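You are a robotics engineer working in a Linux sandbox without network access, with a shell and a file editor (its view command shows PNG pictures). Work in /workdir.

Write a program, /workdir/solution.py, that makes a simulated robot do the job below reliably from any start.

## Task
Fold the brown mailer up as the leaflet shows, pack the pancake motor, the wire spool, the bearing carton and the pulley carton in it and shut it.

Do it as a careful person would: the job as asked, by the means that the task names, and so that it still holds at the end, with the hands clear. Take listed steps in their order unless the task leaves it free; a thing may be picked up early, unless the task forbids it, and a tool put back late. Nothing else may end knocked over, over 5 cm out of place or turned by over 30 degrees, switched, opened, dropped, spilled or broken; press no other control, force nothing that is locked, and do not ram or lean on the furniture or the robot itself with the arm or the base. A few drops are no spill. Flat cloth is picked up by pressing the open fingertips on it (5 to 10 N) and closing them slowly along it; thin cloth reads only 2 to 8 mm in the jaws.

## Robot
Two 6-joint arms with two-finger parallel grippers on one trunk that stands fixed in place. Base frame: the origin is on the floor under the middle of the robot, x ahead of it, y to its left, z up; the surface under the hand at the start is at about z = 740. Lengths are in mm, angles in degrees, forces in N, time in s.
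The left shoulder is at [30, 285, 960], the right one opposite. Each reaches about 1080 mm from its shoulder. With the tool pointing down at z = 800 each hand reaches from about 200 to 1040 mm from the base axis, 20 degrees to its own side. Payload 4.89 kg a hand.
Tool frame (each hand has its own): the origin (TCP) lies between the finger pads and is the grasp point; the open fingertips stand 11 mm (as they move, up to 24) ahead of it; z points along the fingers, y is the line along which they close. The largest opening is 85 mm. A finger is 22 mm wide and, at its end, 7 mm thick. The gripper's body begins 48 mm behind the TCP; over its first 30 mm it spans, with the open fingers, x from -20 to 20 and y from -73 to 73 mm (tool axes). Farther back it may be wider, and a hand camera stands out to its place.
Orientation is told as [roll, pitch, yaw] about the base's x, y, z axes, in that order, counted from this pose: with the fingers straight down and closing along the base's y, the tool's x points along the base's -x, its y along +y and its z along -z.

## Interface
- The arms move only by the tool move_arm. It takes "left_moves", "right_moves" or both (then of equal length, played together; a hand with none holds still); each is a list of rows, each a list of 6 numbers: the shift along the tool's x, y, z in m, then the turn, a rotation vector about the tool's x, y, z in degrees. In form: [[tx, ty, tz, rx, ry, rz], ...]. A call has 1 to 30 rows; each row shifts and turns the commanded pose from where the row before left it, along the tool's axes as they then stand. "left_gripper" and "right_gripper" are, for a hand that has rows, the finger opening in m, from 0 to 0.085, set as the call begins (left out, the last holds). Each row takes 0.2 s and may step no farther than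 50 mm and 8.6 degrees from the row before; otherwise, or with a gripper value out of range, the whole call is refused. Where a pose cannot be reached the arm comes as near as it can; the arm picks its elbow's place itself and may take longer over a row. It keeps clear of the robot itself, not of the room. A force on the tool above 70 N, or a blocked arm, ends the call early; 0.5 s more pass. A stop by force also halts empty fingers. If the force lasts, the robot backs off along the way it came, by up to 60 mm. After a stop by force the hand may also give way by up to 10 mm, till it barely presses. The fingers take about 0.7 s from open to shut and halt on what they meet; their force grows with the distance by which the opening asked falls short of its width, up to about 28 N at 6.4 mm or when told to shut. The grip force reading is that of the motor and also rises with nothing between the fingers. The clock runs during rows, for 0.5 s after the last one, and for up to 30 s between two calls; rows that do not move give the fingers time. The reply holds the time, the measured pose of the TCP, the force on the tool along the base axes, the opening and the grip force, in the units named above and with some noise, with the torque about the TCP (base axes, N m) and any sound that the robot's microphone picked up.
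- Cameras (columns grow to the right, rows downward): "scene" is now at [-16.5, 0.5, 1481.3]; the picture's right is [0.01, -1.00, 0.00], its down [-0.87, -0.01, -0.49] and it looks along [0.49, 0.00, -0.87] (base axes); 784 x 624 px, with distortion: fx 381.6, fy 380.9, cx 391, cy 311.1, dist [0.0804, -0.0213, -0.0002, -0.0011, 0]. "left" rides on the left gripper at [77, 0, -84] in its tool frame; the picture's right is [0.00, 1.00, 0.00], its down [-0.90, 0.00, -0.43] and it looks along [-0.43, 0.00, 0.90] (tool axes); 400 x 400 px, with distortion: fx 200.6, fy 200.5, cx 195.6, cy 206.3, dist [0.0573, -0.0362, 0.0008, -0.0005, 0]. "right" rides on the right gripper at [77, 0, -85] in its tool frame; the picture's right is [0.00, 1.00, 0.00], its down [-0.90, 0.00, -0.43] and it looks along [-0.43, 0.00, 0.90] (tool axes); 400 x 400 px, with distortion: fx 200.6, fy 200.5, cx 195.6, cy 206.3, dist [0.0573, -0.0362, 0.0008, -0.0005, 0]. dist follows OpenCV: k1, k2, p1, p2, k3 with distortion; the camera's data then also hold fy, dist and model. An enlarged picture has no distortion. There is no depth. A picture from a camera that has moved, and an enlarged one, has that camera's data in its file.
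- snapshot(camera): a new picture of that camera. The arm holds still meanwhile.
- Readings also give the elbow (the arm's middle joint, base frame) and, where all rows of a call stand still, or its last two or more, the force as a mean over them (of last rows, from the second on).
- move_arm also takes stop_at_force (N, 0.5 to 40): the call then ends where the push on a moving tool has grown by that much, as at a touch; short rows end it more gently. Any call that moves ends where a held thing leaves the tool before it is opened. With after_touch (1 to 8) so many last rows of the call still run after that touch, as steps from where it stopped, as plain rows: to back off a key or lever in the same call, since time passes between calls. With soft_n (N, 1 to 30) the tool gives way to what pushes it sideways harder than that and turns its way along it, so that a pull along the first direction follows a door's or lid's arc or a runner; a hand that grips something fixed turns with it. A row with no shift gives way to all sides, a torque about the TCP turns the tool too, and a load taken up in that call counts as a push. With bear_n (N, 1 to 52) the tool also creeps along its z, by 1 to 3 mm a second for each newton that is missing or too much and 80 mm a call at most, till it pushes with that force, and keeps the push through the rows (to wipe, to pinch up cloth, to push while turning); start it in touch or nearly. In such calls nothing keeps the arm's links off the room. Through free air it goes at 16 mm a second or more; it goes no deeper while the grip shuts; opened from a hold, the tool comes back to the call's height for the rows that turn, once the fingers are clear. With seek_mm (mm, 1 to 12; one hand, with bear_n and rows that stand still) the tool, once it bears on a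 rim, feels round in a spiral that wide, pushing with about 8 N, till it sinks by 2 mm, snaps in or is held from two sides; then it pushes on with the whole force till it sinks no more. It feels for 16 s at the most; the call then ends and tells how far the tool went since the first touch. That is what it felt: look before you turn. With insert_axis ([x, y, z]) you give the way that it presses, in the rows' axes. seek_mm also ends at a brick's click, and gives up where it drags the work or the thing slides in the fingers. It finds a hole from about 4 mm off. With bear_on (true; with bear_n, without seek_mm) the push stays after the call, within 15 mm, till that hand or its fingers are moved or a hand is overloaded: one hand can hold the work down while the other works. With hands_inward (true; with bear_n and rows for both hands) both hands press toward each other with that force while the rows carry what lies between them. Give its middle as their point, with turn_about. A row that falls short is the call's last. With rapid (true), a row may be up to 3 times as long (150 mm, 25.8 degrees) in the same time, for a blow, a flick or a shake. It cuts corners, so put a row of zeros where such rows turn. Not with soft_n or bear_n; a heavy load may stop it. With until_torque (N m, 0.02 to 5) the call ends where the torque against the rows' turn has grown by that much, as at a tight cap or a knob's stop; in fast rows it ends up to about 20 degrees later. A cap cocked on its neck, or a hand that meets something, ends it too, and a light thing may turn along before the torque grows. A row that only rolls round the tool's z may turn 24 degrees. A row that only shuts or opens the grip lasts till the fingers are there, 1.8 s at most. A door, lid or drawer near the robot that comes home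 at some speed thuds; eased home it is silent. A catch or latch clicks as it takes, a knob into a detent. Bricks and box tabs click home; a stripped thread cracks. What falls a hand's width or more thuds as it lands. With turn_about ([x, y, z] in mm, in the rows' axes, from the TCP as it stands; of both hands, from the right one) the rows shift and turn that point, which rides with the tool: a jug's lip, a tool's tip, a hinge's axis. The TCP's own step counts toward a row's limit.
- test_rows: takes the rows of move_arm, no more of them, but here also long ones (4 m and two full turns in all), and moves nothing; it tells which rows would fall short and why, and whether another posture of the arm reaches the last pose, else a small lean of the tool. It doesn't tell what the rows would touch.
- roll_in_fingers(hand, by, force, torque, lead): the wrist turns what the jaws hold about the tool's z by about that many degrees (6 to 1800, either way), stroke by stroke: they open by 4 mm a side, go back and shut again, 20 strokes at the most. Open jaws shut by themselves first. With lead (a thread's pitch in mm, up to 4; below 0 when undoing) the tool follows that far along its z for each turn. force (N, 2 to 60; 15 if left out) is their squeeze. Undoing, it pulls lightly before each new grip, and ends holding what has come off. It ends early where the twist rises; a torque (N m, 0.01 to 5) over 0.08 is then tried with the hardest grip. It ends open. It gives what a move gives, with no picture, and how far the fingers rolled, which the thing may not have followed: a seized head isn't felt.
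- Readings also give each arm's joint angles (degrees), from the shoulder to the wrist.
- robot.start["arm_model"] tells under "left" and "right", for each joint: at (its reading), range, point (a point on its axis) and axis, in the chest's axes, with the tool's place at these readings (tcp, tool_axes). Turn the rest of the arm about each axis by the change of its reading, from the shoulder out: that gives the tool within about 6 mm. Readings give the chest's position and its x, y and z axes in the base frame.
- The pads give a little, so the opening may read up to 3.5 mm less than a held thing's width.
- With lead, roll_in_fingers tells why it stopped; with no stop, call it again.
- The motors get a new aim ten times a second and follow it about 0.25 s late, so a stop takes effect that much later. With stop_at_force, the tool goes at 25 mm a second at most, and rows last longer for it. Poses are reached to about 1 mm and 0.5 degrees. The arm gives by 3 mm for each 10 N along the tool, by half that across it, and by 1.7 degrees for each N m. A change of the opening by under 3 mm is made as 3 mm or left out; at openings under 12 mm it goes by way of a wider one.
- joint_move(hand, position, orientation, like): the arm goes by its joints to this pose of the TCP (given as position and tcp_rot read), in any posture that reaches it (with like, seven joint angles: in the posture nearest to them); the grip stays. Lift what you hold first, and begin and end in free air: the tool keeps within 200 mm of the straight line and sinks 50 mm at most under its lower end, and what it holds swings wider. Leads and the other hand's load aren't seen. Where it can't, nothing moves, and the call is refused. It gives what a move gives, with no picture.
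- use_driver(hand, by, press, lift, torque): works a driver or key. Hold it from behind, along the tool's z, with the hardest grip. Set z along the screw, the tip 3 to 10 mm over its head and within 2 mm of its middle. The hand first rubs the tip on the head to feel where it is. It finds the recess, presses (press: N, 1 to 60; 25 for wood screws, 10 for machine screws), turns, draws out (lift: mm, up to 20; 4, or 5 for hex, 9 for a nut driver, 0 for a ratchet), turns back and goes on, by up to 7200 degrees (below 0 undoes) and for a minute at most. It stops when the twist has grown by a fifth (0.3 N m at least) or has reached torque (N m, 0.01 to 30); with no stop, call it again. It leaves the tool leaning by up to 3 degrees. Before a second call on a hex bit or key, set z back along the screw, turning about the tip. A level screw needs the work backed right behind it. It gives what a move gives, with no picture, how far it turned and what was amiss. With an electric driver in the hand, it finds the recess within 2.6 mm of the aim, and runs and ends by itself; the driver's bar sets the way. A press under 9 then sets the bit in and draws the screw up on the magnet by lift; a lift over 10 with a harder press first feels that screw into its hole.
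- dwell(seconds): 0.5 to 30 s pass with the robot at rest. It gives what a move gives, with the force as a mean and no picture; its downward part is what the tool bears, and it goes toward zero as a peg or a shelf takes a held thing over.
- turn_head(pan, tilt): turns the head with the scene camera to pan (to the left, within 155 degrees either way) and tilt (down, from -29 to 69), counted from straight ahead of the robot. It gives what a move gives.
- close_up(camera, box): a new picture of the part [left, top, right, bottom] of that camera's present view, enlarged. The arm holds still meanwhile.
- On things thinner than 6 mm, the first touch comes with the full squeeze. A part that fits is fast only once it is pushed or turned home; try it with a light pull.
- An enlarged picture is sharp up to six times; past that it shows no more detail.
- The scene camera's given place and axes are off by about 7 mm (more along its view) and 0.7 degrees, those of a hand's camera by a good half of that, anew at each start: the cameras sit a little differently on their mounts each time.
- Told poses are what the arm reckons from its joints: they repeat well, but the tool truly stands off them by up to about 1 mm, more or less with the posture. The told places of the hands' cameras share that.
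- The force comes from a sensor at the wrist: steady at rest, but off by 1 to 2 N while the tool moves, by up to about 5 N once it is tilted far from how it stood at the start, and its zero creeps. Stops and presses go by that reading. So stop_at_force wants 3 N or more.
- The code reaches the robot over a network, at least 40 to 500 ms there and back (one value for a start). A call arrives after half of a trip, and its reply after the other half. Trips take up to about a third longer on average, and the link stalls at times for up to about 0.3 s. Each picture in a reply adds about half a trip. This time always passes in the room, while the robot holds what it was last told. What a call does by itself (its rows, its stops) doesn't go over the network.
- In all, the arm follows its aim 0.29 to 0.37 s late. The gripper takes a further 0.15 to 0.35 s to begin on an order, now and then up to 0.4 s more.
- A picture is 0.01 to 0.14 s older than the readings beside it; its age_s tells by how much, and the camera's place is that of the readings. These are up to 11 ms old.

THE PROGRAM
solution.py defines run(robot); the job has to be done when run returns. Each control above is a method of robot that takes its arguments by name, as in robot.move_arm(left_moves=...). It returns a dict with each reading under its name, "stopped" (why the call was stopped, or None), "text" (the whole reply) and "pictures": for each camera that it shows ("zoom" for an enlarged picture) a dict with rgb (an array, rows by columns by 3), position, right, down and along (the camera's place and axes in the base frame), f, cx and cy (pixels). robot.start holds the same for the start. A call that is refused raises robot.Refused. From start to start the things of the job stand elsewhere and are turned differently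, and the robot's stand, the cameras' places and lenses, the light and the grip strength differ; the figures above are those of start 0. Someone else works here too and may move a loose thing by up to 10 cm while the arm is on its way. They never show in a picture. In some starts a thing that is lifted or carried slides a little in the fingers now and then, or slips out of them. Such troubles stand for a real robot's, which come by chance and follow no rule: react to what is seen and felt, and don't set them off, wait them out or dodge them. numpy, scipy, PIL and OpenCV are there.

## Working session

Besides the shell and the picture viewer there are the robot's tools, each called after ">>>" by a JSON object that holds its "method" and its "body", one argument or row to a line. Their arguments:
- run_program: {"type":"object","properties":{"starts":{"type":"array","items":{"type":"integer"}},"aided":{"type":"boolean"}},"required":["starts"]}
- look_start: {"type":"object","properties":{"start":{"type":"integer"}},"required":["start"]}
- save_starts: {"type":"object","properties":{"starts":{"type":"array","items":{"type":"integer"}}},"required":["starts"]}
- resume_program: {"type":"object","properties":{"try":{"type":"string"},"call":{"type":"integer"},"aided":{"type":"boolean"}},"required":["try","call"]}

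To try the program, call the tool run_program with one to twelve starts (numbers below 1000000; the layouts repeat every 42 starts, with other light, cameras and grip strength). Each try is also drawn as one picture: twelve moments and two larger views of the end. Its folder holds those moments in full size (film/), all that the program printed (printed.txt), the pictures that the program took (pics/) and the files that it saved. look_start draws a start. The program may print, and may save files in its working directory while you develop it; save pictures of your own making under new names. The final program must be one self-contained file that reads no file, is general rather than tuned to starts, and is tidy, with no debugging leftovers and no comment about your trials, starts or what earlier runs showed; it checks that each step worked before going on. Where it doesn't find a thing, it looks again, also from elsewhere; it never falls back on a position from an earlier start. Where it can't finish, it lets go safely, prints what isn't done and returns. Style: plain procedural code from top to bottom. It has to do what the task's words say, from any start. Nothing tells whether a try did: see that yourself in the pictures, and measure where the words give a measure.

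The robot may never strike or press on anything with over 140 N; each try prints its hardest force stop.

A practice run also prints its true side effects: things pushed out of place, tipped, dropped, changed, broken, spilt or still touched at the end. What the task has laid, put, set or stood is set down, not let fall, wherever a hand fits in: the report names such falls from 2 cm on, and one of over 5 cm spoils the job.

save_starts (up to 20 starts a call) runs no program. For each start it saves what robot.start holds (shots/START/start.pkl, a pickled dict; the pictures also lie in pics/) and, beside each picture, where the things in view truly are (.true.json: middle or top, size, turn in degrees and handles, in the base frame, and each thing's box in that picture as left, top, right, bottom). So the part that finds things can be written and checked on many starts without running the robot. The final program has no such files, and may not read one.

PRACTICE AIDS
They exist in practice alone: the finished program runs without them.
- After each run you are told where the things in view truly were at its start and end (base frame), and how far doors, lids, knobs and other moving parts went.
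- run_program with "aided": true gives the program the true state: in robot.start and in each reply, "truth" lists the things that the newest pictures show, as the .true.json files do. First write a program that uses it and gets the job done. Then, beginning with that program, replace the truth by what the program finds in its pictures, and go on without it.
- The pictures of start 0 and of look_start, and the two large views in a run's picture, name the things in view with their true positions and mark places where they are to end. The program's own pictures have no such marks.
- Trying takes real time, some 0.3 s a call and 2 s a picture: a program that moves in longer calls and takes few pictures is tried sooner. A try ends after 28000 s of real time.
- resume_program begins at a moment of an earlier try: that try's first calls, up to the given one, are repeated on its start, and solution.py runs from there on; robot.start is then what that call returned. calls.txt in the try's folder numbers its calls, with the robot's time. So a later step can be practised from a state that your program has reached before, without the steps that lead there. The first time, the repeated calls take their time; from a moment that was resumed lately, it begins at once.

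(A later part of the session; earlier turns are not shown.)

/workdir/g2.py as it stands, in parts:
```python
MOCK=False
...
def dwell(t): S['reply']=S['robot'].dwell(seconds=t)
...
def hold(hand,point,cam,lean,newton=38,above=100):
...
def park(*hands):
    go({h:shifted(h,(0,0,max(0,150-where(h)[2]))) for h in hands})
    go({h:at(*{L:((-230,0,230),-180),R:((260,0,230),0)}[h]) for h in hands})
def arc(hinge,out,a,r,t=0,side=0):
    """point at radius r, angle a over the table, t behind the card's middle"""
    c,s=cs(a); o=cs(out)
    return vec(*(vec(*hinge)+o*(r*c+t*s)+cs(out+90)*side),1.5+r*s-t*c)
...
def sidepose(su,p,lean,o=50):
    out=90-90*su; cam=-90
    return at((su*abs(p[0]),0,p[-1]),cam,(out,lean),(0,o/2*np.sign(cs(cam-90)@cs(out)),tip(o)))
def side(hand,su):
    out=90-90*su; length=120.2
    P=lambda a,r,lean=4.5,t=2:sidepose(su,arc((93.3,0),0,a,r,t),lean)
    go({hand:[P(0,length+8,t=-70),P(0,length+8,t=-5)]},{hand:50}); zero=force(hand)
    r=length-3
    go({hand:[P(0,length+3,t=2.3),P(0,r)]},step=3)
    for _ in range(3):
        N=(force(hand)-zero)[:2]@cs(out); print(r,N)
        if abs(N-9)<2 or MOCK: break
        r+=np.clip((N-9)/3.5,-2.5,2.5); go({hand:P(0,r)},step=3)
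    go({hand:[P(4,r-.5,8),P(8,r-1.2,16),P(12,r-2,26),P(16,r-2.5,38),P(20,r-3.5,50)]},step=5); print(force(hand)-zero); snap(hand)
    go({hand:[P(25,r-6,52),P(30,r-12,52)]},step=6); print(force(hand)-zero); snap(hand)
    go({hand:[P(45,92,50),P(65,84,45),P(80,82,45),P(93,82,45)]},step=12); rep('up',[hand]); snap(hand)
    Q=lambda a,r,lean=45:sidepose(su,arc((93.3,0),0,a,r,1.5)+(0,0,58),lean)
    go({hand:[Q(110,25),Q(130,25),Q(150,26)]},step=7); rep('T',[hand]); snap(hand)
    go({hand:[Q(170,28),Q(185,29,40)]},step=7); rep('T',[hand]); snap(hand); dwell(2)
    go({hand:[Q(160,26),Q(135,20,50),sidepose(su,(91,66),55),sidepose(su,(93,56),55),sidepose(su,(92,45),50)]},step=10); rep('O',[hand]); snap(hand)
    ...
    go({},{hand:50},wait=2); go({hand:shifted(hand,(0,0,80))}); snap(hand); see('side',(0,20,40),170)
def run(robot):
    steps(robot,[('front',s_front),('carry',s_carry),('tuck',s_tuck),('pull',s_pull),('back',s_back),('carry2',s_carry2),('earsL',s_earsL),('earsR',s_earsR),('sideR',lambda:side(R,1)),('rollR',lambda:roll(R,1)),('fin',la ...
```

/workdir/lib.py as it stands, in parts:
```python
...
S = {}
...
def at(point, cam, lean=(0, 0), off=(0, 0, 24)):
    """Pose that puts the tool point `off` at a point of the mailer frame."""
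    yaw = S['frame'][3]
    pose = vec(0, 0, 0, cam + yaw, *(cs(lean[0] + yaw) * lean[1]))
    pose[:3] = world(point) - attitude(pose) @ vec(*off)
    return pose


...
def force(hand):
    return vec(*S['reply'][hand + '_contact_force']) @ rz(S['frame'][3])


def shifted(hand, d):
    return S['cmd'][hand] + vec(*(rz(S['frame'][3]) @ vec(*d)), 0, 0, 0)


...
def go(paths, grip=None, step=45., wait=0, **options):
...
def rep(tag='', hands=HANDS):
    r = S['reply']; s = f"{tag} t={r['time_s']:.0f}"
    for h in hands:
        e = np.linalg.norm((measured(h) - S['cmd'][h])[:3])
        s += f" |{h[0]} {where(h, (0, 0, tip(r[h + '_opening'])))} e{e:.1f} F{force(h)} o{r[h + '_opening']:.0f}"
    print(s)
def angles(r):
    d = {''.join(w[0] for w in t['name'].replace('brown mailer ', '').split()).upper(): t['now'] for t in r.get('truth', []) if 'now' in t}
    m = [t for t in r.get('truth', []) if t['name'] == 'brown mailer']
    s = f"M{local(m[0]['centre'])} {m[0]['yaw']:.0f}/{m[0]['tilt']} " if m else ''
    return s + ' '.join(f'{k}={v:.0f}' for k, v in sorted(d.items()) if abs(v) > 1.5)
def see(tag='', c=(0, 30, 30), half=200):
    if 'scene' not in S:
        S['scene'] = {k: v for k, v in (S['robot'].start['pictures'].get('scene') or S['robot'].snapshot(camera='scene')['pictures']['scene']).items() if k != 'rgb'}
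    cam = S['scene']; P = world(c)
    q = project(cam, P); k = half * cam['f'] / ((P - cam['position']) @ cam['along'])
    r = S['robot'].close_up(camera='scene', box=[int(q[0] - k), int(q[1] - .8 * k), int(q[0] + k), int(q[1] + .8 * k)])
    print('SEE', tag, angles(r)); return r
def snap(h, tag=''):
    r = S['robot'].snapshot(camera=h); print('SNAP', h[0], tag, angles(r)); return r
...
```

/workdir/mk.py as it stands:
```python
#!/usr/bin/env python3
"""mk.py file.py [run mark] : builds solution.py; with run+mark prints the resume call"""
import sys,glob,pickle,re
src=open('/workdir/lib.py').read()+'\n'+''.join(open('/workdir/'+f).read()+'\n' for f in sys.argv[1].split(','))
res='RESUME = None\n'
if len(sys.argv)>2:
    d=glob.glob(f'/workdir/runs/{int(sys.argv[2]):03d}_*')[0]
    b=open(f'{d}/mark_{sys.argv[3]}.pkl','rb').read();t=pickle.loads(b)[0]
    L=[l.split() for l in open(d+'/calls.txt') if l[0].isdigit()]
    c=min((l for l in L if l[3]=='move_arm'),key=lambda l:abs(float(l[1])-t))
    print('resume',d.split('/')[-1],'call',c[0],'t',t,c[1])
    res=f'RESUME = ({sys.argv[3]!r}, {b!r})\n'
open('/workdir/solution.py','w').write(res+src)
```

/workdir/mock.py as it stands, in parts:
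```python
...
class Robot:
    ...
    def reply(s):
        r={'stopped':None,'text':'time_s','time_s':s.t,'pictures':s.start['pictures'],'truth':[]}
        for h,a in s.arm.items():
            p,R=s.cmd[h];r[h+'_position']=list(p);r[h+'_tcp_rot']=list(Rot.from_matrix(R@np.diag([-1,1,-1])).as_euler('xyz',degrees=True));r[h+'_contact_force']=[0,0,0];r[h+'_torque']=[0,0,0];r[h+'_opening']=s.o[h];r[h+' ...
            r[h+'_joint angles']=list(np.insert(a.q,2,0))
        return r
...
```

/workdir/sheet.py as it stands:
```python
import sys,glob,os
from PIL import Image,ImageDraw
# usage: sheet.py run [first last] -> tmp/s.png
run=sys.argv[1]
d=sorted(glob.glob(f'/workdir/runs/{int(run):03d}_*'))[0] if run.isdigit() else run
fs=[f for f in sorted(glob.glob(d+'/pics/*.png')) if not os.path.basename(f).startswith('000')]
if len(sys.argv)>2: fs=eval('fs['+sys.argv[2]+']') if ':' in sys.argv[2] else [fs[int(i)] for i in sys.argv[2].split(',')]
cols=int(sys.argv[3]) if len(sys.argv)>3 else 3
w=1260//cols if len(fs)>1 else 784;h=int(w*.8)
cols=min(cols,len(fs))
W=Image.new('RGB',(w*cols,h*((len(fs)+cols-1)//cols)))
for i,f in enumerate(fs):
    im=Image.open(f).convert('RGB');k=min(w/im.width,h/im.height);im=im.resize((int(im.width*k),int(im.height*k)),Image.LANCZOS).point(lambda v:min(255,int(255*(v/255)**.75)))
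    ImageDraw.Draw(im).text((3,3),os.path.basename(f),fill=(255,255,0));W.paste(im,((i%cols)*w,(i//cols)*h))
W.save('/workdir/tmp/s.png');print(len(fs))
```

View /workdir/tmp/s.png

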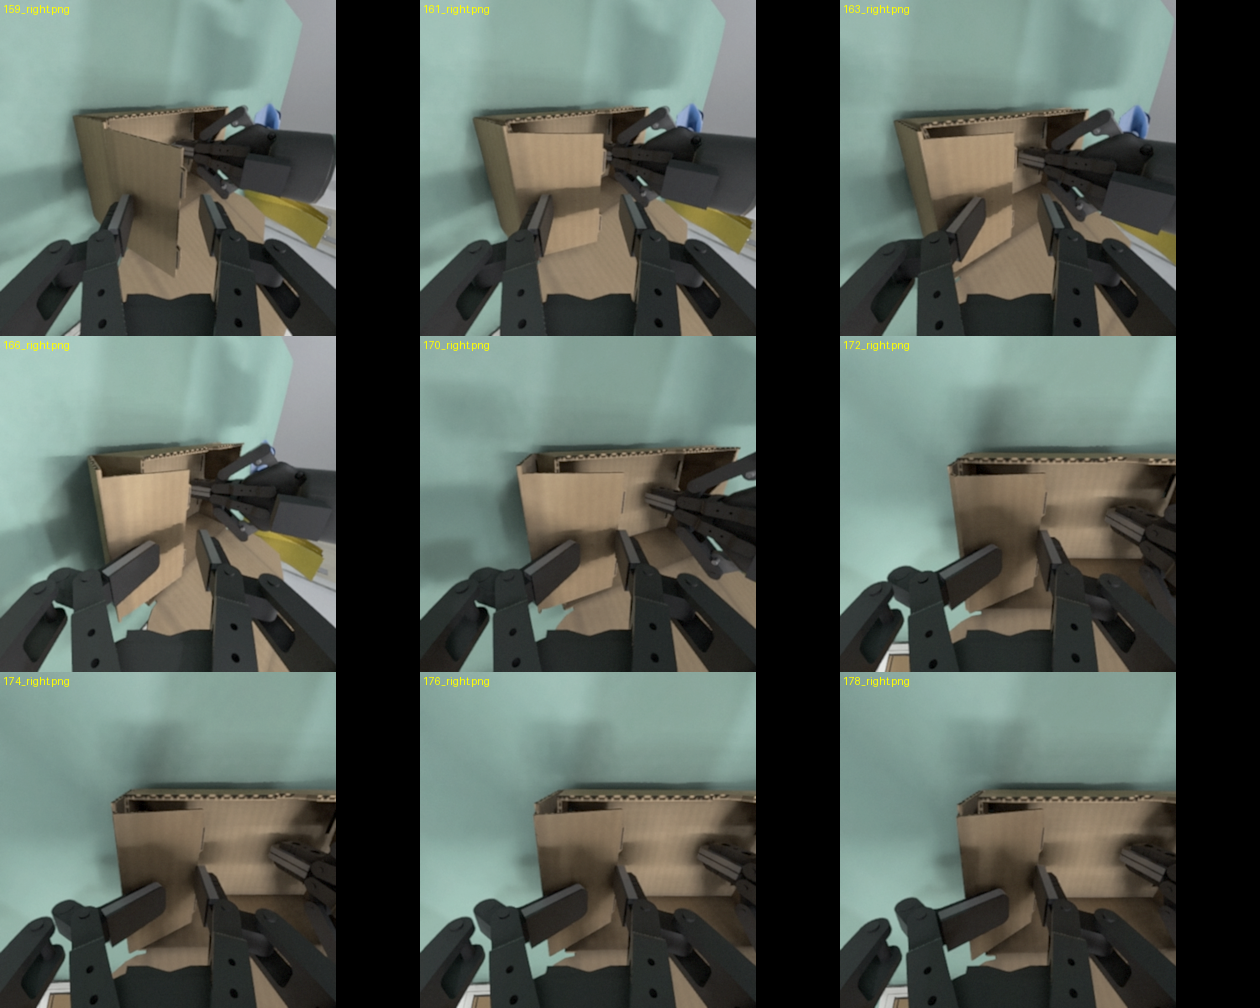

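```bash
cd /workdir
python3 - <<'E'
s=open('g2.py').read()
i=s.index("    go({hand:[Q(110,25),Q(130,25),Q(150,26)]}"); j=s.index('def run(robot):')
s=s[:i]+'''    go({hand:[Q(110,25,40),Q(130,26,30),Q(150,27,15),Q(170,29,2)]},step=7); rep('T',[hand]); snap(hand); dwell(2)
    go({hand:[Q(150,28,10),Q(120,32,20),P(75,92,30),P(60,100,35),sidepose(su,(175,125),45)]},step=20); snap(hand)
def roll(hand,su):
    P=lambda u,w,lean,o=40:sidepose(su,(u,w),lean,o)
    go({hand:[P(190,80,55),P(175,45,60)]},{hand:40})
    go({hand:[P(130,45,60),P(110,45,60),P(95,45,58)]},step=12); rep('',[hand]); snap(hand)
    go({hand:[P(94,44,25)]},step=7); rep('',[hand]); snap(hand)
    go({hand:[P(94,40,10),P(94.5,30,0)]},step=5); rep('',[hand]); snap(hand)
    go({hand:P(94.5,24,0,24)},{hand:24},step=5); rep('',[hand]); snap(hand)
    go({hand:P(94.8,22,0,9)},{hand:9},step=5,wait=2); rep('',[hand]); snap(hand)
    go({},{hand:0},wait=2); rep('',[hand]); snap(hand)
    go({},{hand:50},wait=2); go({hand:shifted(hand,(0,0,80))}); snap(hand); see('side',(0,20,40),170)
'''+s[j:]
s=s.replace("step=5); print(force(hand)-zero); snap(hand)","step=5); print(force(hand)-zero)").replace("step=6); print(force(hand)-zero); snap(hand)","step=6); print(force(hand)-zero)").replace("step=12); rep('up',[hand]); snap(hand)","step=12); rep('up',[hand])")
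open('g2.py','w').write(s)
E
./mk.py g2.py && python3 mock.py | tail -8; ./mk.py g2.py 21 sideR
```

```text
== sideR
117.2 0.0
[0. 0. 0.]
[0. 0. 0.]
   MOCK call 92 t 210 {'arms': (10, 'body', 'finger', 10)}
== rollR
== fin
total time 232 calls 104
resume 021_start0 call 116 t 224.2 224.2
```

>>> {"method": "resume_program", "body": {
  "try": "021_start0",
  "call": 116,
  "aided": true
}}

```text
start 0: the program ran to its end; ended at 273 s after 30 calls; force stops 0; side effects: mailer is still touched; picture: runs/024_start0/film.png
truly, at the start (base frame, mm): brown mailer middle [360.0, 152.0, 741.0], turned -83.0 degrees; pancake motor middle [409.0, -132.0, 764.0], turned -97.0 degrees; brown mailer inside top [364.0, 153.0, 743.0], turned -83.0 degrees; wire spool middle [400.0, -207.0, 758.0], turned -97.0 degrees; bearing carton middle [326.0, -122.0, 758.0], turned -97.0 degrees; pulley carton middle [317.0, -197.0, 759.0], turned -97.0 degrees; mailer leaflet middle [758.0, 172.0, 873.0], turned -88.0 degrees; brown mailer tuck flap middle [607.0, 184.0, 741.0], turned to -0.0 degrees (shut 90.0, open 0.0); brown mailer lid middle [528.0, 174.0, 741.0], turned to -0.0 degrees (shut 90.0, open 0.0); brown mailer right lid wing middle [542.0, 71.0, 741.0], turned to 0.0 degrees (shut 90.0, open 0.0); brown mailer left lid wing middle [516.0, 276.0, 741.0], turned to 0.0 degrees (shut 90.0, open 0.0); brown mailer back wall middle [445.0, 163.0, 741.0], turned to -0.0 degrees (shut 90.0, open 0.0); brown mailer right back ear middle [458.0, 49.0, 741.0], turned to 0.0 degrees (shut 90.0, open 0.0); brown mailer left back ear middle [429.0, 277.0, 741.0], turned to 0.0 degrees (shut 90.0, open 0.0); brown mailer right outer wall middle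 [375.0, 31.0, 741.0], turned to -0.0 degrees (shut 90.0, open 0.0); brown mailer left outer wall middle [344.0, 274.0, 741.0], turned to -0.0 degrees (shut 90.0, open 0.0)
truly, at the end (base frame, mm): brown mailer middle [458.0, 207.0, 741.0], turned -91.0 degrees; pancake motor middle [409.0, -132.0, 764.0], turned -97.0 degrees; brown mailer inside top [462.0, 207.0, 743.0], turned -91.0 degrees; wire spool middle [400.0, -207.0, 758.0], turned -97.0 degrees; bearing carton middle [326.0, -122.0, 758.0], turned -97.0 degrees; pulley carton middle [317.0, -197.0, 759.0], turned -97.0 degrees; brown mailer left front ear middle [425.0, 297.0, 771.0], turned to 91.1 degrees (shut 90.0, open 0.0); brown mailer left back ear middle [493.0, 298.0, 772.0], turned to 86.5 degrees (shut 90.0, open 0.0); brown mailer right wall top middle [457.0, 117.0, 801.0], turned to 72.9 degrees (shut 90.0, open 0.0); brown mailer front wall middle [399.0, 208.0, 770.0], turned to 86.2 degrees (shut 90.0, open 0.0); brown mailer back wall middle [517.0, 207.0, 770.0], turned to 84.0 degrees (shut 90.0, open 0.0); brown mailer left outer wall middle [459.0, 330.0, 742.0], turned to 0.1 degrees (shut 90.0, open 0.0); brown mailer right lid wing middle [544.0, 103.0, 849.0], turned to 1.3 degrees (shut 90.0, open 0.0); brown mailer right inner wall middle [457.0, 121.0, 773.0], turned to 106.0 degrees (shut 90.0, open 0.0); brown mailer right outer wall middle [457.0, 114.0, 771.0], turned to 89.7 degrees (shut 90.0, open 0.0); brown mailer right back ear middle [491.0, 117.0, 772.0], turned to 89.5 degrees (shut 90.0, open 0.0)
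truly, parts that move: brown mailer tuck flap turns from 90 (shut) to 0 (open) degrees: -0 at the start, -0 to -0 on the way, -0 at the end; brown mailer lid turns from 90 (shut) to 0 (open) degrees: -0 at the start, -20.8 to -0 on the way, -20.8 at the end; brown mailer right lid wing turns from 90 (shut) to 0 (open) degrees: 0 at the start, 0 to 1.3 on the way, 1.3 at the end; brown mailer left lid wing turns from 90 (shut) to 0 (open) degrees: 0 at the start, 0 to 0.2 on the way, 0.2 at the end; brown mailer back wall turns from 90 (shut) to 0 (open) degrees: -0 at the start, -0 to 84 on the way, 84 at the end; brown mailer right back ear turns from 90 (shut) to 0 (open) degrees: 0 at the start, 0 to 93.7 on the way, 89.5 at the end; brown mailer left back ear turns from 90 (shut) to 0 (open) degrees: 0 at the start, 0 to 86.5 on the way, 86.5 at the end; brown mailer right outer wall turns from 90 (shut) to 0 (open) degrees: -0 at the start, -0 to 90.7 on the way, 89.7 at the end
== sideR
117.2 7.1
[8.5 2.4 0.3]
[ 4.6  1.8 -0.8]
up t=237 |r [ 72.8   1.1 101.2] e1.2 F[ 3.6  0.5 -1.6] o50
T t=240 |r [40.2  0.8 68.8] e1.9 F[0.8 1.2 2.8] o51
SNAP r  M[0. 0. 1.] -91/0 BW=81 FW=86 LBE=86 LFE=91 RBE=94 RFE=96 RIW=12 ROW=91 RWT=66
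SNAP r  M[0. 0. 1.] -91/0 BW=81 FW=86 L=-21 LBE=86 LFE=91 RIW=2 RWT=35
== rollR
 t=251 |r [84.3  1.2 61.8] e1.1 F[ 4.1  2.1 -1.3] o40
SNAP r  M[0. 0. 1.] -91/0 BW=81 FW=86 LBE=86 LFE=91 RBE=90 RFE=90 RIW=3 ROW=90 RWT=44
 t=253 |r [75.8  1.3 53. ] e1.3 F[3.5 3.5 0.6] o41
SNAP r  M[0. 0. 1.] -91/0 BW=82 FW=86 LBE=86 LFE=91 RBE=90 RFE=90 RIW=27 ROW=90 RWT=66
 t=256 |r [75.7  1.4 31.7] e2.4 F[5.6 0.2 5.8] o39
SNAP r  M[0. 0. 1.] -91/0 BW=83 FW=86 LBE=86 LFE=91 RBE=90 RFE=90 RIW=56 ROW=90 RWT=78
 t=258 |r [82.7  0.9 24.1] e0.8 F[ 1.5 -0.7  4. ] o25
SNAP r  M[0. 0. 1.] -91/0 BW=84 FW=86 LBE=86 LFE=91 RBE=90 RFE=90 RIW=71 ROW=90 RWT=85
 t=261 |r [90.6  1.  23.5] e1.8 F[ 3.5 -2.2  5.7] o10
SNAP r  M[0. 0. 1.] -91/0 BW=84 FW=86 LBE=86 LFE=91 RBE=90 RFE=90 RIW=108 ROW=90 RWT=72
 t=267 |r [90.5  1.1 23.4] e1.8 F[ 3.5 -1.6  6.1] o10
SNAP r  M[0. 1. 1.] -91/0 BW=84 FW=86 LBE=86 LFE=91 RBE=90 RFE=90 RIW=108 ROW=90 RWT=72
SNAP r  M[0. 1. 1.] -91/0 BW=84 FW=86 LBE=86 LFE=91 RBE=90 RIW=106 ROW=90 RWT=73
SEE side M[0. 1. 1.] -91/0 BW=84 FW=86 LBE=86 LFE=91 RBE=90 RIW=106 ROW=90 RWT=73
== fin
```

```bash
cd /workdir && python3 sheet.py 24 -4: 2; tail -22 runs/024_start0/calls.txt | cut -c1-200
```

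```text
4
125 243.0 s dwell
126 246.1 s move_arm
127 246.2 s snapshot
128 247.3 s move_arm
129 248.7 s move_arm
130 251.3 s move_arm
131 251.4 s snapshot
132 253.2 s move_arm
133 253.4 s snapshot
134 256.1 s move_arm
135 256.3 s snapshot
136 258.4 s move_arm
137 258.6 s snapshot
138 261.0 s move_arm
139 261.1 s snapshot
140 267.4 s move_arm
141 267.5 s snapshot
142 270.0 s move_arm
143 271.2 s move_arm
144 271.4 s snapshot
145 271.6 s close_up
146 272.7 s move_arm
```

View /workdir/tmp/s.png

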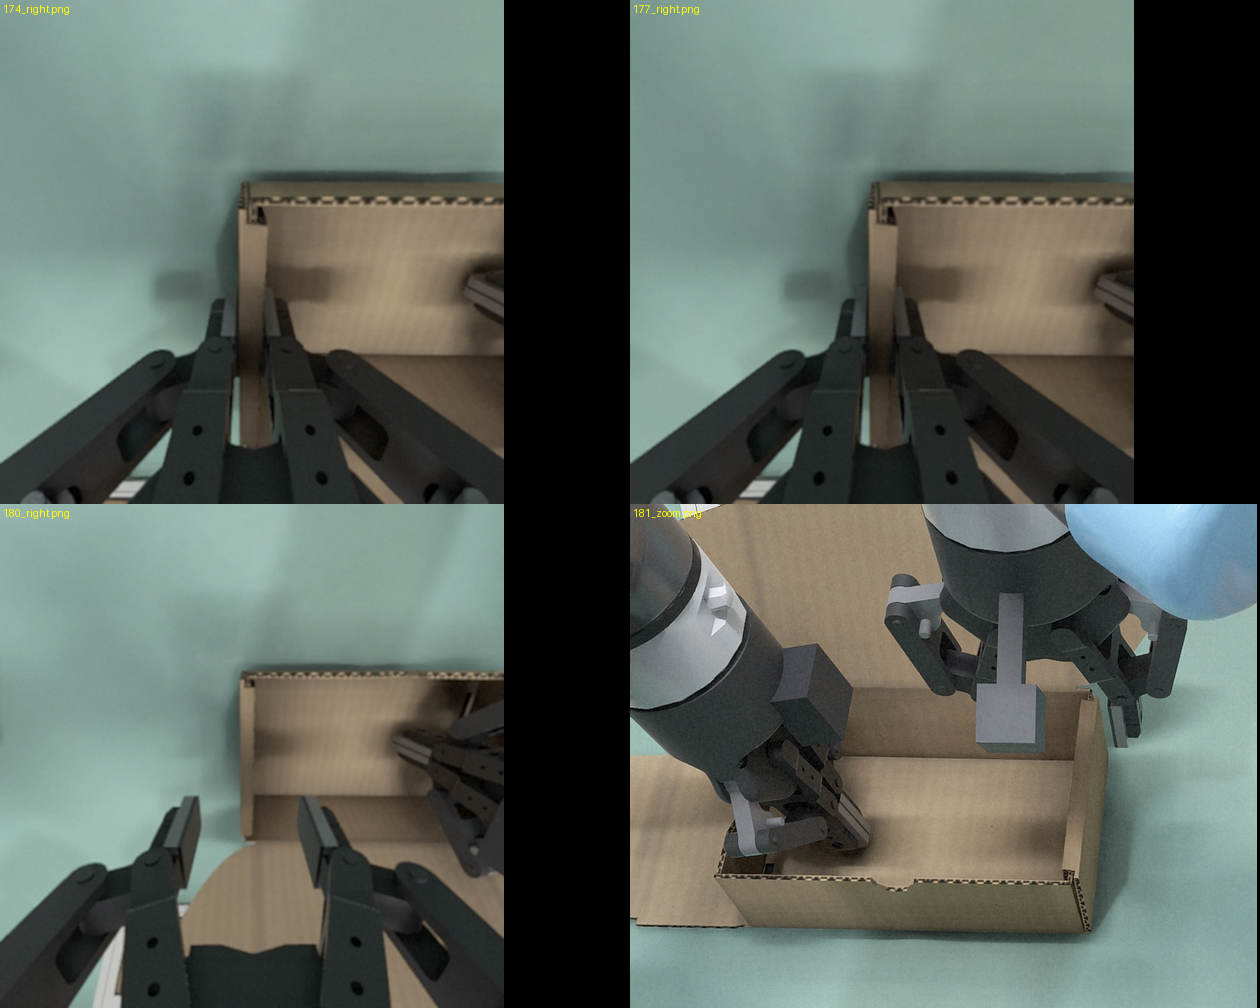

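```bash
cd /workdir && python3 - <<'E'
s=open('g2.py').read()
j=s.index('def run(robot):')
s=s[:j]+'''def s_press():
    go({R:at((88,0,80),-90)},{R:0},wait=2)
    for w in (60,56,52,48):
        go({R:at((88,0,w),-90)},step=3); rep('',[R]); print(angles(S['reply']),[k for k in S['reply'] if not k.startswith(('left','right'))])
    snap(R); dwell(3)
    go({R:at((88,0,110),-90)}); snap(R)
def s_sideL():
    go({L:shifted(L,(-10,0,110))}); go({L:at((-215,0,110),-90),R:at((50,0,120),0,(0,10))})
    hold(R,(45,0),0,(0,14))
    side(L,-1)
'''+s[j:].replace("('fin',lambda:0)","('fin',s_press),('sideL',s_sideL),('rollL',lambda:roll(L,-1)),('fin2',lambda:0)")
s=s.replace("go({hand:P(94.8,22,0,9)},{hand:9},step=5,wait=2); rep('',[hand]); snap(hand)\n    go({},{hand:0},wait=2); rep('',[hand]); snap(hand)","go({hand:P(94.8,20,0,9)},{hand:0},step=5,wait=2); rep('',[hand]); snap(hand)")
open('g2.py','w').write(s)
E
./mk.py g2.py && python3 mock.py | tail -12; ./mk.py g2.py 24 fin
```

```text
 ['stopped', 'text', 'time_s', 'pictures', 'truth']
 ['stopped', 'text', 'time_s', 'pictures', 'truth']
 ['stopped', 'text', 'time_s', 'pictures', 'truth']
 ['stopped', 'text', 'time_s', 'pictures', 'truth']
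== sideL
117.2 0.0
[0. 0. 0.]
[0. 0. 0.]
   MOCK call 120 t 265 {'arms': (10, 'finger', 'body', 10)}
== rollL
== fin2
total time 285 calls 131
resume 024_start0 call 146 t 272.7 272.7
```

>>> {"method": "resume_program", "body": {
  "try": "024_start0",
  "call": 146,
  "aided": true
}}

```text
start 0: the program ran to its end; ended at 337 s after 43 calls; force stops 0; side effects: mailer is still touched; picture: runs/025_start0/film.png
truly, at the start (base frame, mm): brown mailer middle [360.0, 152.0, 741.0], turned -83.0 degrees; pancake motor middle [409.0, -132.0, 764.0], turned -97.0 degrees; brown mailer inside top [364.0, 153.0, 743.0], turned -83.0 degrees; wire spool middle [400.0, -207.0, 758.0], turned -97.0 degrees; bearing carton middle [326.0, -122.0, 758.0], turned -97.0 degrees; pulley carton middle [317.0, -197.0, 759.0], turned -97.0 degrees; mailer leaflet middle [758.0, 172.0, 873.0], turned -88.0 degrees; brown mailer tuck flap middle [607.0, 184.0, 741.0], turned to -0.0 degrees (shut 90.0, open 0.0); brown mailer lid middle [528.0, 174.0, 741.0], turned to -0.0 degrees (shut 90.0, open 0.0); brown mailer right lid wing middle [542.0, 71.0, 741.0], turned to 0.0 degrees (shut 90.0, open 0.0); brown mailer left lid wing middle [516.0, 276.0, 741.0], turned to 0.0 degrees (shut 90.0, open 0.0); brown mailer back wall middle [445.0, 163.0, 741.0], turned to -0.0 degrees (shut 90.0, open 0.0); brown mailer right back ear middle [458.0, 49.0, 741.0], turned to 0.0 degrees (shut 90.0, open 0.0); brown mailer left back ear middle [429.0, 277.0, 741.0], turned to 0.0 degrees (shut 90.0, open 0.0); brown mailer right outer wall middle [375.0, 31.0, 741.0], turned to -0.0 degrees (shut 90.0, open 0.0); brown mailer left outer wall middle [344.0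, 274.0, 741.0], turned to -0.0 degrees (shut 90.0, open 0.0)
truly, at the end (base frame, mm): brown mailer middle [459.0, 209.0, 741.0], turned -90.0 degrees; pancake motor middle [409.0, -132.0, 764.0], turned -97.0 degrees; brown mailer inside top [463.0, 208.0, 743.0], turned -90.0 degrees; wire spool middle [400.0, -207.0, 758.0], turned -97.0 degrees; bearing carton middle [326.0, -122.0, 758.0], turned -97.0 degrees; pulley carton middle [317.0, -197.0, 759.0], turned -97.0 degrees; brown mailer right inner wall middle [458.0, 122.0, 771.0], turned to 86.6 degrees (shut 90.0, open 0.0); brown mailer right outer wall middle [458.0, 115.0, 771.0], turned to 89.5 degrees (shut 90.0, open 0.0); brown mailer right wall top middle [458.0, 118.0, 799.0], turned to 92.7 degrees (shut 90.0, open 0.0); brown mailer right front ear middle [426.0, 119.0, 770.0], turned to 89.5 degrees (shut 90.0, open 0.0); brown mailer front wall middle [401.0, 209.0, 770.0], turned to 88.5 degrees (shut 90.0, open 0.0); brown mailer back wall middle [516.0, 208.0, 771.0], turned to 88.1 degrees (shut 90.0, open 0.0); brown mailer left lid wing middle [539.0, 311.0, 851.0], turned to 0.2 degrees (shut 90.0, open 0.0); brown mailer left front ear middle [427.0, 298.0, 770.0], turned to 91.2 degrees (shut 90.0, open 0.0); brown mailer left back ear middle [492.0, 300.0, 770.0], turned to 86.6 degrees (shut 90.0, open 0.0); brown mailer lid middle [538.0, 208.0, 850.0], turned to -20.8 degrees (shut 90.0, open 0.0)
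truly, parts that move: brown mailer tuck flap turns from 90 (shut) to 0 (open) degrees: -0 at the start, -0 to 4.8 on the way, 4.8 at the end; brown mailer lid turns from 90 (shut) to 0 (open) degrees: -0 at the start, -20.8 to -0 on the way, -20.8 at the end; brown mailer right lid wing turns from 90 (shut) to 0 (open) degrees: 0 at the start, 0 to 1.3 on the way, 1.2 at the end; brown mailer left lid wing turns from 90 (shut) to 0 (open) degrees: 0 at the start, 0 to 0.2 on the way, 0.2 at the end; brown mailer back wall turns from 90 (shut) to 0 (open) degrees: -0 at the start, -0 to 88.2 on the way, 88.1 at the end; brown mailer right back ear turns from 90 (shut) to 0 (open) degrees: 0 at the start, 0 to 93.7 on the way, 89.5 at the end; brown mailer left back ear turns from 90 (shut) to 0 (open) degrees: 0 at the start, 0 to 91.1 on the way, 86.6 at the end; brown mailer right outer wall turns from 90 (shut) to 0 (open) degrees: -0 at the start, -0 to 90.7 on the way, 89.5 at the end
== fin
   !! 278.1 ['heard: click, click']
 t=278 |r [86.9  1.2 62.1] e2.7 F[0.2 1.1 6.7] o0
M[0. 1. 1.] -91/0 BW=86 FW=87 LBE=86 LFE=91 RBE=90 RFE=90 RIW=98 ROW=90 RWT=81 ['stopped', 'text', 'time_s', 'chest position', 'chest axes', 'head pan, tilt', 'heard', 'truth', 'pictures']
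 t=279 |r [86.   1.1 61.8] e6.2 F[ 0.7 -0.  15.1] o0
M[0. 1. 1.] -91/0 BW=88 FW=88 LBE=86 LFE=91 RBE=90 RFE=90 RIW=98 ROW=90 RWT=81 ['stopped', 'text', 'time_s', 'chest position', 'chest axes', 'head pan, tilt', 'truth', 'pictures']
 t=280 |r [85.7  1.3 60.5] e8.9 F[ 0.5 -1.9 20.3] o0
M[0. 1. 1.] -91/0 BW=88 FW=88 LBE=86 LFE=91 RBE=90 RFE=90 RIW=88 ROW=90 RWT=93 ['stopped', 'text', 'time_s', 'chest position', 'chest axes', 'head pan, tilt', 'truth', 'pictures']
 t=282 |r [85.6  1.3 60.2] e12.5 F[ 2.6 -3.3 28.4] o0
M[0. 1. 1.] -91/0 BW=88 FW=88 LBE=86 LFE=91 RBE=90 RFE=90 RIW=86 ROW=90 RWT=94 ['stopped', 'text', 'time_s', 'chest position', 'chest axes', 'head pan, tilt', 'truth', 'pictures']
SNAP r  M[0. 1. 1.] -91/0 BW=88 FW=88 LBE=86 LFE=91 RBE=90 RFE=90 RIW=86 ROW=90 RWT=94
SNAP r  M[0. 1. 1.] -91/0 BW=88 FW=88 LBE=86 LFE=91 RBE=90 RIW=86 ROW=90 RWT=93
== sideL
hold t=298 |r [44.1  0.3  5.2] e14.4 F[10.3 -6.3 33.2] o0
117.2 10.5
[-5.2 -0.7  1.5]
[-4.6  1.1  2.1]
up t=309 |l [-72.5  -1.7 102.5] e2.4 F[-0.9  0.6  0.9] o50
T t=312 |l [-39.   -1.4  68. ] e2.2 F[-0.  -0.2  0.6] o50
SNAP l  M[-1.  1.  1.] -91/0 BW=88 FW=88 L=-21 LBE=86 LFE=91 RBE=90 RFE=90 RIW=87 ROW=90 RWT=93
SNAP l  M[-1.  1.  1.] -90/0 BW=88 FW=88 L=-21 RBE=90 RFE=90 RIW=87 ROW=90 RWT=93
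== rollL
 t=324 |l [-84.   -1.   63.3] e1.8 F[-0.8  1.   1.3] o40
SNAP l  M[-1.  1.  1.] -90/0 BW=88 FW=88 LBE=86 LFE=91 RBE=90 RFE=90 RIW=87 ROW=90 RWT=93
 t=326 |l [-75.1  -1.2  53. ] e1.6 F[-0.8  0.1  0.7] o40
SNAP l  M[-1.  1.  1.] -90/0 BW=88 FW=88 LBE=88 LFE=91 RBE=90 RFE=90 RIW=87 ROW=90 RWT=93
 t=328 |l [-74.3  -0.8  31. ] e1.3 F[-0.4  0.3  0.1] o40
SNAP l  M[-1.  1.  1.] -90/0 BW=88 FW=88 LBE=89 LFE=91 RBE=90 RFE=90 RIW=87 ROW=90 RWT=93
 t=330 |l [-81.8  -0.9  24.6] e1.4 F[-0.1 -0.3 -0.3] o24
SNAP l  M[-1.  1.  1.] -90/0 BW=88 FW=88 LBE=89 LFE=91 RBE=90 RFE=90 RIW=87 ROW=90 RWT=93
 t=332 |l [-90.3  -0.3  22.5] e2.4 F[-0.9 -1.   6.1] o3
SNAP l  M[-1.  2.  1.] -90/0 BW=88 FW=88 LBE=91 LFE=91 RBE=90 RFE=90 RIW=87 ROW=90 RWT=93
SNAP l  M[-1.  2.  1.] -90/0 BW=88 FW=88 LBE=87 LFE=91 RBE=90 RFE=90 RIW=87 ROW=90 RWT=93
SEE side M[-1.  2.  1.] -90/0 BW=88 FW=88 LBE=87 LFE=91 RBE=90 RFE=90 RIW=87 ROW=90 RWT=93
== fin2
```

```bash
cd /workdir
ls runs/025_start0 runs/025_start0/film; python3 - <<'E'
from PIL import Image
im=Image.open('/workdir/runs/025_start0/film.png'); print(im.size)
E
```

```text
runs/025_start0:
calls.txt
film
film.png
mark_fin.pkl
mark_fin2.pkl
mark_rollL.pkl
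mark_sideL.pkl
pics
printed.txt
solution.py

runs/025_start0/film:
00_223s.png
01_237s.png
02_237s.png
03_251s.png
04_267s.png
05_282s.png
06_282s.png
07_297s.png
08_312s.png
09_330s.png
10_330s.png
11_337s.png
(1280, 1000)
```

```bash
cd /workdir && python3 - <<'E'
s=open('g2.py').read()
i=s.index("    go({hand:[P(4,r-.5,8),"); j=s.index("    Q=lambda a,r,lean=45")
s=s[:i]+'''    ang=lambda t:print(t,force(hand)-zero,' '.join(x for x in angles(S['reply']).split() if x[:3] in ('LOW','LWT','LIW','ROW','RWT','RIW')))
    snap(hand)
    B=lambda a,dr=0:sidepose(su,arc((155,0),0,a,r-61.7+dr,2),4.5+a/3)
    go({hand:[B(a,-a/30) for a in (7,14,21,28)]},step=5); ang(28)
    go({hand:[B(a,-a/30) for a in (35,42)]},step=5,wait=3); ang(42)
    go({hand:[B(36,3),B(28,10),P(3,length+10,15),P(0,length+8,20,-1.5)]},step=15); ang('free')
    go({hand:[P(0,r,24,-2),P(5,r-2,36),P(12,r-5,48)]},step=6); ang(12)
    go({hand:[P(20,r-8,52),P(30,r-16,52)]},step=8); ang(30)
    go({hand:[P(45,92,50),P(65,84,45),P(80,82,45),P(93,82,45)]},step=12); ang('up')
'''+s[j:]
s=s.replace("go({hand:[P(130,45,60),P(110,45,60),P(95,45,58)]},step=12); rep('',[hand]); snap(hand)","go({hand:[P(130,45,60),P(110,45,60),P(95,45,58)]},step=12); rep('',[hand]); snap(hand)")
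i=s.index("    go({hand:[P(94,44,25)]}"); j=s.index("def s_press")
s=s[:i]+'''    for path,o in (([P(94,44,25)],40),([P(94,40,10),P(94.5,30,0)],40),([P(94.5,24,0,24)],24),([P(94.8,20,0,9)]*3,0)):
        go({hand:path},{hand:o},step=6); rep(angles(S['reply']),[hand])
    go({},{hand:30},wait=1); go({hand:at((su*88,0,85),-90)}); 
    go({hand:at((su*88,0,70),-90)},{hand:0},wait=2)
    go({hand:at((su*88,0,49),-90)},step=4,wait=3); rep(angles(S['reply']),[hand])
    go({hand:at((su*88,0,130),-90)}); snap(hand)
'''+s[j:]
s=s.replace("('fin2',lambda:0)","('fin2',s_look)").replace("def run(robot):","""def s_look():
    go({R:shifted(R,(0,0,120))}); park(L,R); see('box',(0,40,50),170)
def run(robot):""")
open('g2.py','w').write(s)
E
./mk.py g2.py && python3 mock.py | grep -E "MOCK|total|Error|line"; ./mk.py g2.py 25 sideL
```

```text
   MOCK call 95 t 216 {'arms': (10, 'body', 'finger', 10)}
   MOCK call 129 t 280 {'arms': (10, 'finger', 'body', 10)}
total time 311 calls 146
resume 025_start0 call 157 t 287.9 287.9
```

>>> {"method": "resume_program", "body": {
  "try": "025_start0",
  "call": 157,
  "aided": true
}}

```text
start 0: the program ran to its end; ended at 354 s after 39 calls; force stops 0; side effects: mailer left inner is still touched; picture: runs/026_start0/film.png
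truly, at the start (base frame, mm): brown mailer middle [360.0, 152.0, 741.0], turned -83.0 degrees; pancake motor middle [409.0, -132.0, 764.0], turned -97.0 degrees; brown mailer inside top [364.0, 153.0, 743.0], turned -83.0 degrees; wire spool middle [400.0, -207.0, 758.0], turned -97.0 degrees; bearing carton middle [326.0, -122.0, 758.0], turned -97.0 degrees; pulley carton middle [317.0, -197.0, 759.0], turned -97.0 degrees; mailer leaflet middle [758.0, 172.0, 873.0], turned -88.0 degrees; brown mailer tuck flap middle [607.0, 184.0, 741.0], turned to -0.0 degrees (shut 90.0, open 0.0); brown mailer lid middle [528.0, 174.0, 741.0], turned to -0.0 degrees (shut 90.0, open 0.0); brown mailer right lid wing middle [542.0, 71.0, 741.0], turned to 0.0 degrees (shut 90.0, open 0.0); brown mailer left lid wing middle [516.0, 276.0, 741.0], turned to 0.0 degrees (shut 90.0, open 0.0); brown mailer back wall middle [445.0, 163.0, 741.0], turned to -0.0 degrees (shut 90.0, open 0.0); brown mailer right back ear middle [458.0, 49.0, 741.0], turned to 0.0 degrees (shut 90.0, open 0.0); brown mailer left back ear middle [429.0, 277.0, 741.0], turned to 0.0 degrees (shut 90.0, open 0.0); brown mailer right outer wall middle [375.0, 31.0, 741.0], turned to -0.0 degrees (shut 90.0, open 0.0); brown mailer left outer wall middle [344.0, 274.0, 741.0], turned to -0.0 degrees (shut 90.0, open 0.0)
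truly, at the end (base frame, mm): brown mailer middle [368.0, 432.0, 799.0], turned -180.0 degrees; pancake motor middle [409.0, -132.0, 764.0], turned -97.0 degrees; brown mailer inside top [368.0, 428.0, 800.0], turned -180.0 degrees; wire spool middle [400.0, -207.0, 758.0], turned -97.0 degrees; bearing carton middle [326.0, -122.0, 758.0], turned -97.0 degrees; pulley carton middle [317.0, -197.0, 759.0], turned -97.0 degrees; brown mailer left inner wall middle [457.0, 433.0, 948.0], turned to 4.5 degrees (shut 90.0, open 0.0); brown mailer left wall top middle [459.0, 433.0, 916.0], turned to 16.4 degrees (shut 90.0, open 0.0); brown mailer left outer wall middle [450.0, 433.0, 885.0], turned to 34.4 degrees (shut 90.0, open 0.0); brown mailer left lid wing middle [382.0, 350.0, 948.0], turned to 0.2 degrees (shut 90.0, open 0.0); brown mailer left front ear middle [422.0, 465.0, 877.0], turned to 89.1 degrees (shut 90.0, open 0.0); brown mailer left back ear middle [422.0, 400.0, 878.0], turned to 86.7 degrees (shut 90.0, open 0.0); brown mailer lid middle [302.0, 350.0, 884.0], turned to -23.1 degrees (shut 90.0, open 0.0); brown mailer front wall middle [351.0, 490.0, 821.0], turned to 88.4 degrees (shut 90.0, open 0.0); brown mailer back wall middle [351.0, 375.0, 822.0], turned to 87.9 degrees (shut 90.0, open 0.0); brown mailer tuck flap middle [257.0, 318.0, 941.0], turned to 4.0 degrees (shut 90.0, open 0.0)
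truly, parts that move: brown mailer tuck flap turns from 90 (shut) to 0 (open) degrees: -0 at the start, -0 to 4.8 on the way, 4 at the end; brown mailer lid turns from 90 (shut) to 0 (open) degrees: -0 at the start, -23.1 to -0 on the way, -23.1 at the end; brown mailer right lid wing turns from 90 (shut) to 0 (open) degrees: 0 at the start, 0 to 1.3 on the way, 1.2 at the end; brown mailer left lid wing turns from 90 (shut) to 0 (open) degrees: 0 at the start, 0 to 0.2 on the way, 0.2 at the end; brown mailer back wall turns from 90 (shut) to 0 (open) degrees: -0 at the start, -0 to 88.2 on the way, 87.9 at the end; brown mailer right back ear turns from 90 (shut) to 0 (open) degrees: 0 at the start, 0 to 90 on the way, 89.5 at the end; brown mailer left back ear turns from 90 (shut) to 0 (open) degrees: 0 at the start, 0 to 86.7 on the way, 86.7 at the end; brown mailer right outer wall turns from 90 (shut) to 0 (open) degrees: -0 at the start, -0 to 90.4 on the way, 89.5 at the end
== sideL
hold t=299 |r [44.2  1.2  5.1] e14.4 F[ 8.6 -6.4 33.2] o0
117.2 9.3
SNAP l  M[0. 1. 1.] -91/0 BW=88 FW=88 LFE=91 RFE=90 RIW=86 ROW=90 RWT=93
28 [-7.7 -0.5  1.5] LIW=14 LWT=14 RIW=86 ROW=90 RWT=93
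42 [-6.8 -1.7  3.3] LIW=27 LWT=15 RIW=87 ROW=90 RWT=93
free [ 0.1 -0.5  0.6] LIW=9 RIW=87 ROW=90 RWT=93
12 [-0.6  0.  -0.1] LIW=13 LOW=6 LWT=5 RIW=87 ROW=90 RWT=93
30 [-2.3  0.6  0. ] LIW=19 LOW=19 LWT=10 RIW=87 ROW=90 RWT=93
up [-1.4  0.2  0.4] LIW=14 LOW=88 LWT=7 RIW=87 ROW=90 RWT=93
T t=319 |l [-39.4  -1.1  68.7] e2.2 F[-2.7 -1.3  3.1] o50
SNAP l  M[-1.  1.  1.] -90/0 BW=88 FW=88 LFE=91 LIW=23 LOW=90 LWT=58 RFE=90 RIW=87 ROW=90 RWT=93
SNAP l  M[-1.  1.  1.] -90/0 BW=88 FW=88 L=-21 LIW=10 LWT=30 RFE=90 RIW=87 ROW=90 RWT=93
== rollL
 t=330 |l [-84.5  -0.8  62.7] e1.2 F[-2.1  0.3  1. ] o40
SNAP l  M[-1.  2.  1.] -90/0 BW=88 FW=88 LFE=91 LIW=12 LOW=90 LWT=37 RFE=90 RIW=87 ROW=90 RWT=93
M[-1.  2.  1.] -90/0 BW=88 FW=88 LFE=91 LIW=21 LOW=90 LWT=71 RFE=90 RIW=87 ROW=90 RWT=93 t=332 |l [-76.4  -0.8  52.9] e1.0 F[-4.8 -1.9  1.2] o40
M[-1.  2.  1.] -90/0 BW=88 FW=88 LFE=91 LIW=29 LOW=90 LWT=99 RFE=90 RIW=87 ROW=90 RWT=93 t=334 |l [-75.   -0.6  33. ] e2.9 F[-4.8  0.3  6.2] o41
M[-1.  2.  1.] -90/0 BW=88 FW=88 LFE=90 LIW=54 LOW=90 LWT=99 RFE=90 RIW=87 ROW=90 RWT=93 t=336 |l [-82.9  -0.7  26.2] e2.3 F[-3.2 -0.1  5.6] o26
M[-1.  2.  1.] -90/0 BW=88 FW=88 LFE=89 LIW=67 LOW=89 LWT=95 RFE=90 RIW=87 ROW=90 RWT=93 t=338 |l [-86.4  -0.5  25.3] e6.3 F[10.3  0.3  8.6] o20
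M[-1.  2.  1.] -90/0 BW=88 FW=88 LFE=89 LIW=21 LOW=39 LWT=98 RFE=90 RIW=87 ROW=90 RWT=93 t=345 |l [-90.5  -1.2  56.2] e7.8 F[-8.6 -6.6 22. ] o16
SNAP l  M[-1.  2.  8.] -90/4 BW=88 FW=88 LOW=84 LWT=11 RFE=90 RIW=87 ROW=90 RWT=93
== fin2
SEE box M[-225.  -88.   59.] -180/38 BW=88 FW=88 L=-23 LFE=89 LIW=4 LOW=34 LWT=16 RWT=93 TF=4
```

```bash
cd /workdir && python3 - <<'E'
s=open('g2.py').read()
s=s.replace("([P(94.5,24,0,24)],24),([P(94.8,20,0,9)]*3,0)):","([P(94.5,16,0,27)],27),([P(94.8,18,0,20),P(94.8,20,0,14),P(94.8,22,0,9),P(94.8,24,0,9),P(94.8,24,0,9)],0)):")
s=s.replace("    go({},{hand:30},wait=1); go({hand:at((su*88,0,85),-90)}); \n","    assert MOCK or S['reply'][hand+'_opening']<12\n    go({},{hand:30},wait=1); go({hand:at((su*88,0,85),-90)}); \n")
open('g2.py','w').write(s)
E
./mk.py g2.py 26 rollL
```

```text
resume 026_start0 call 178 t 326.6 326.6
```

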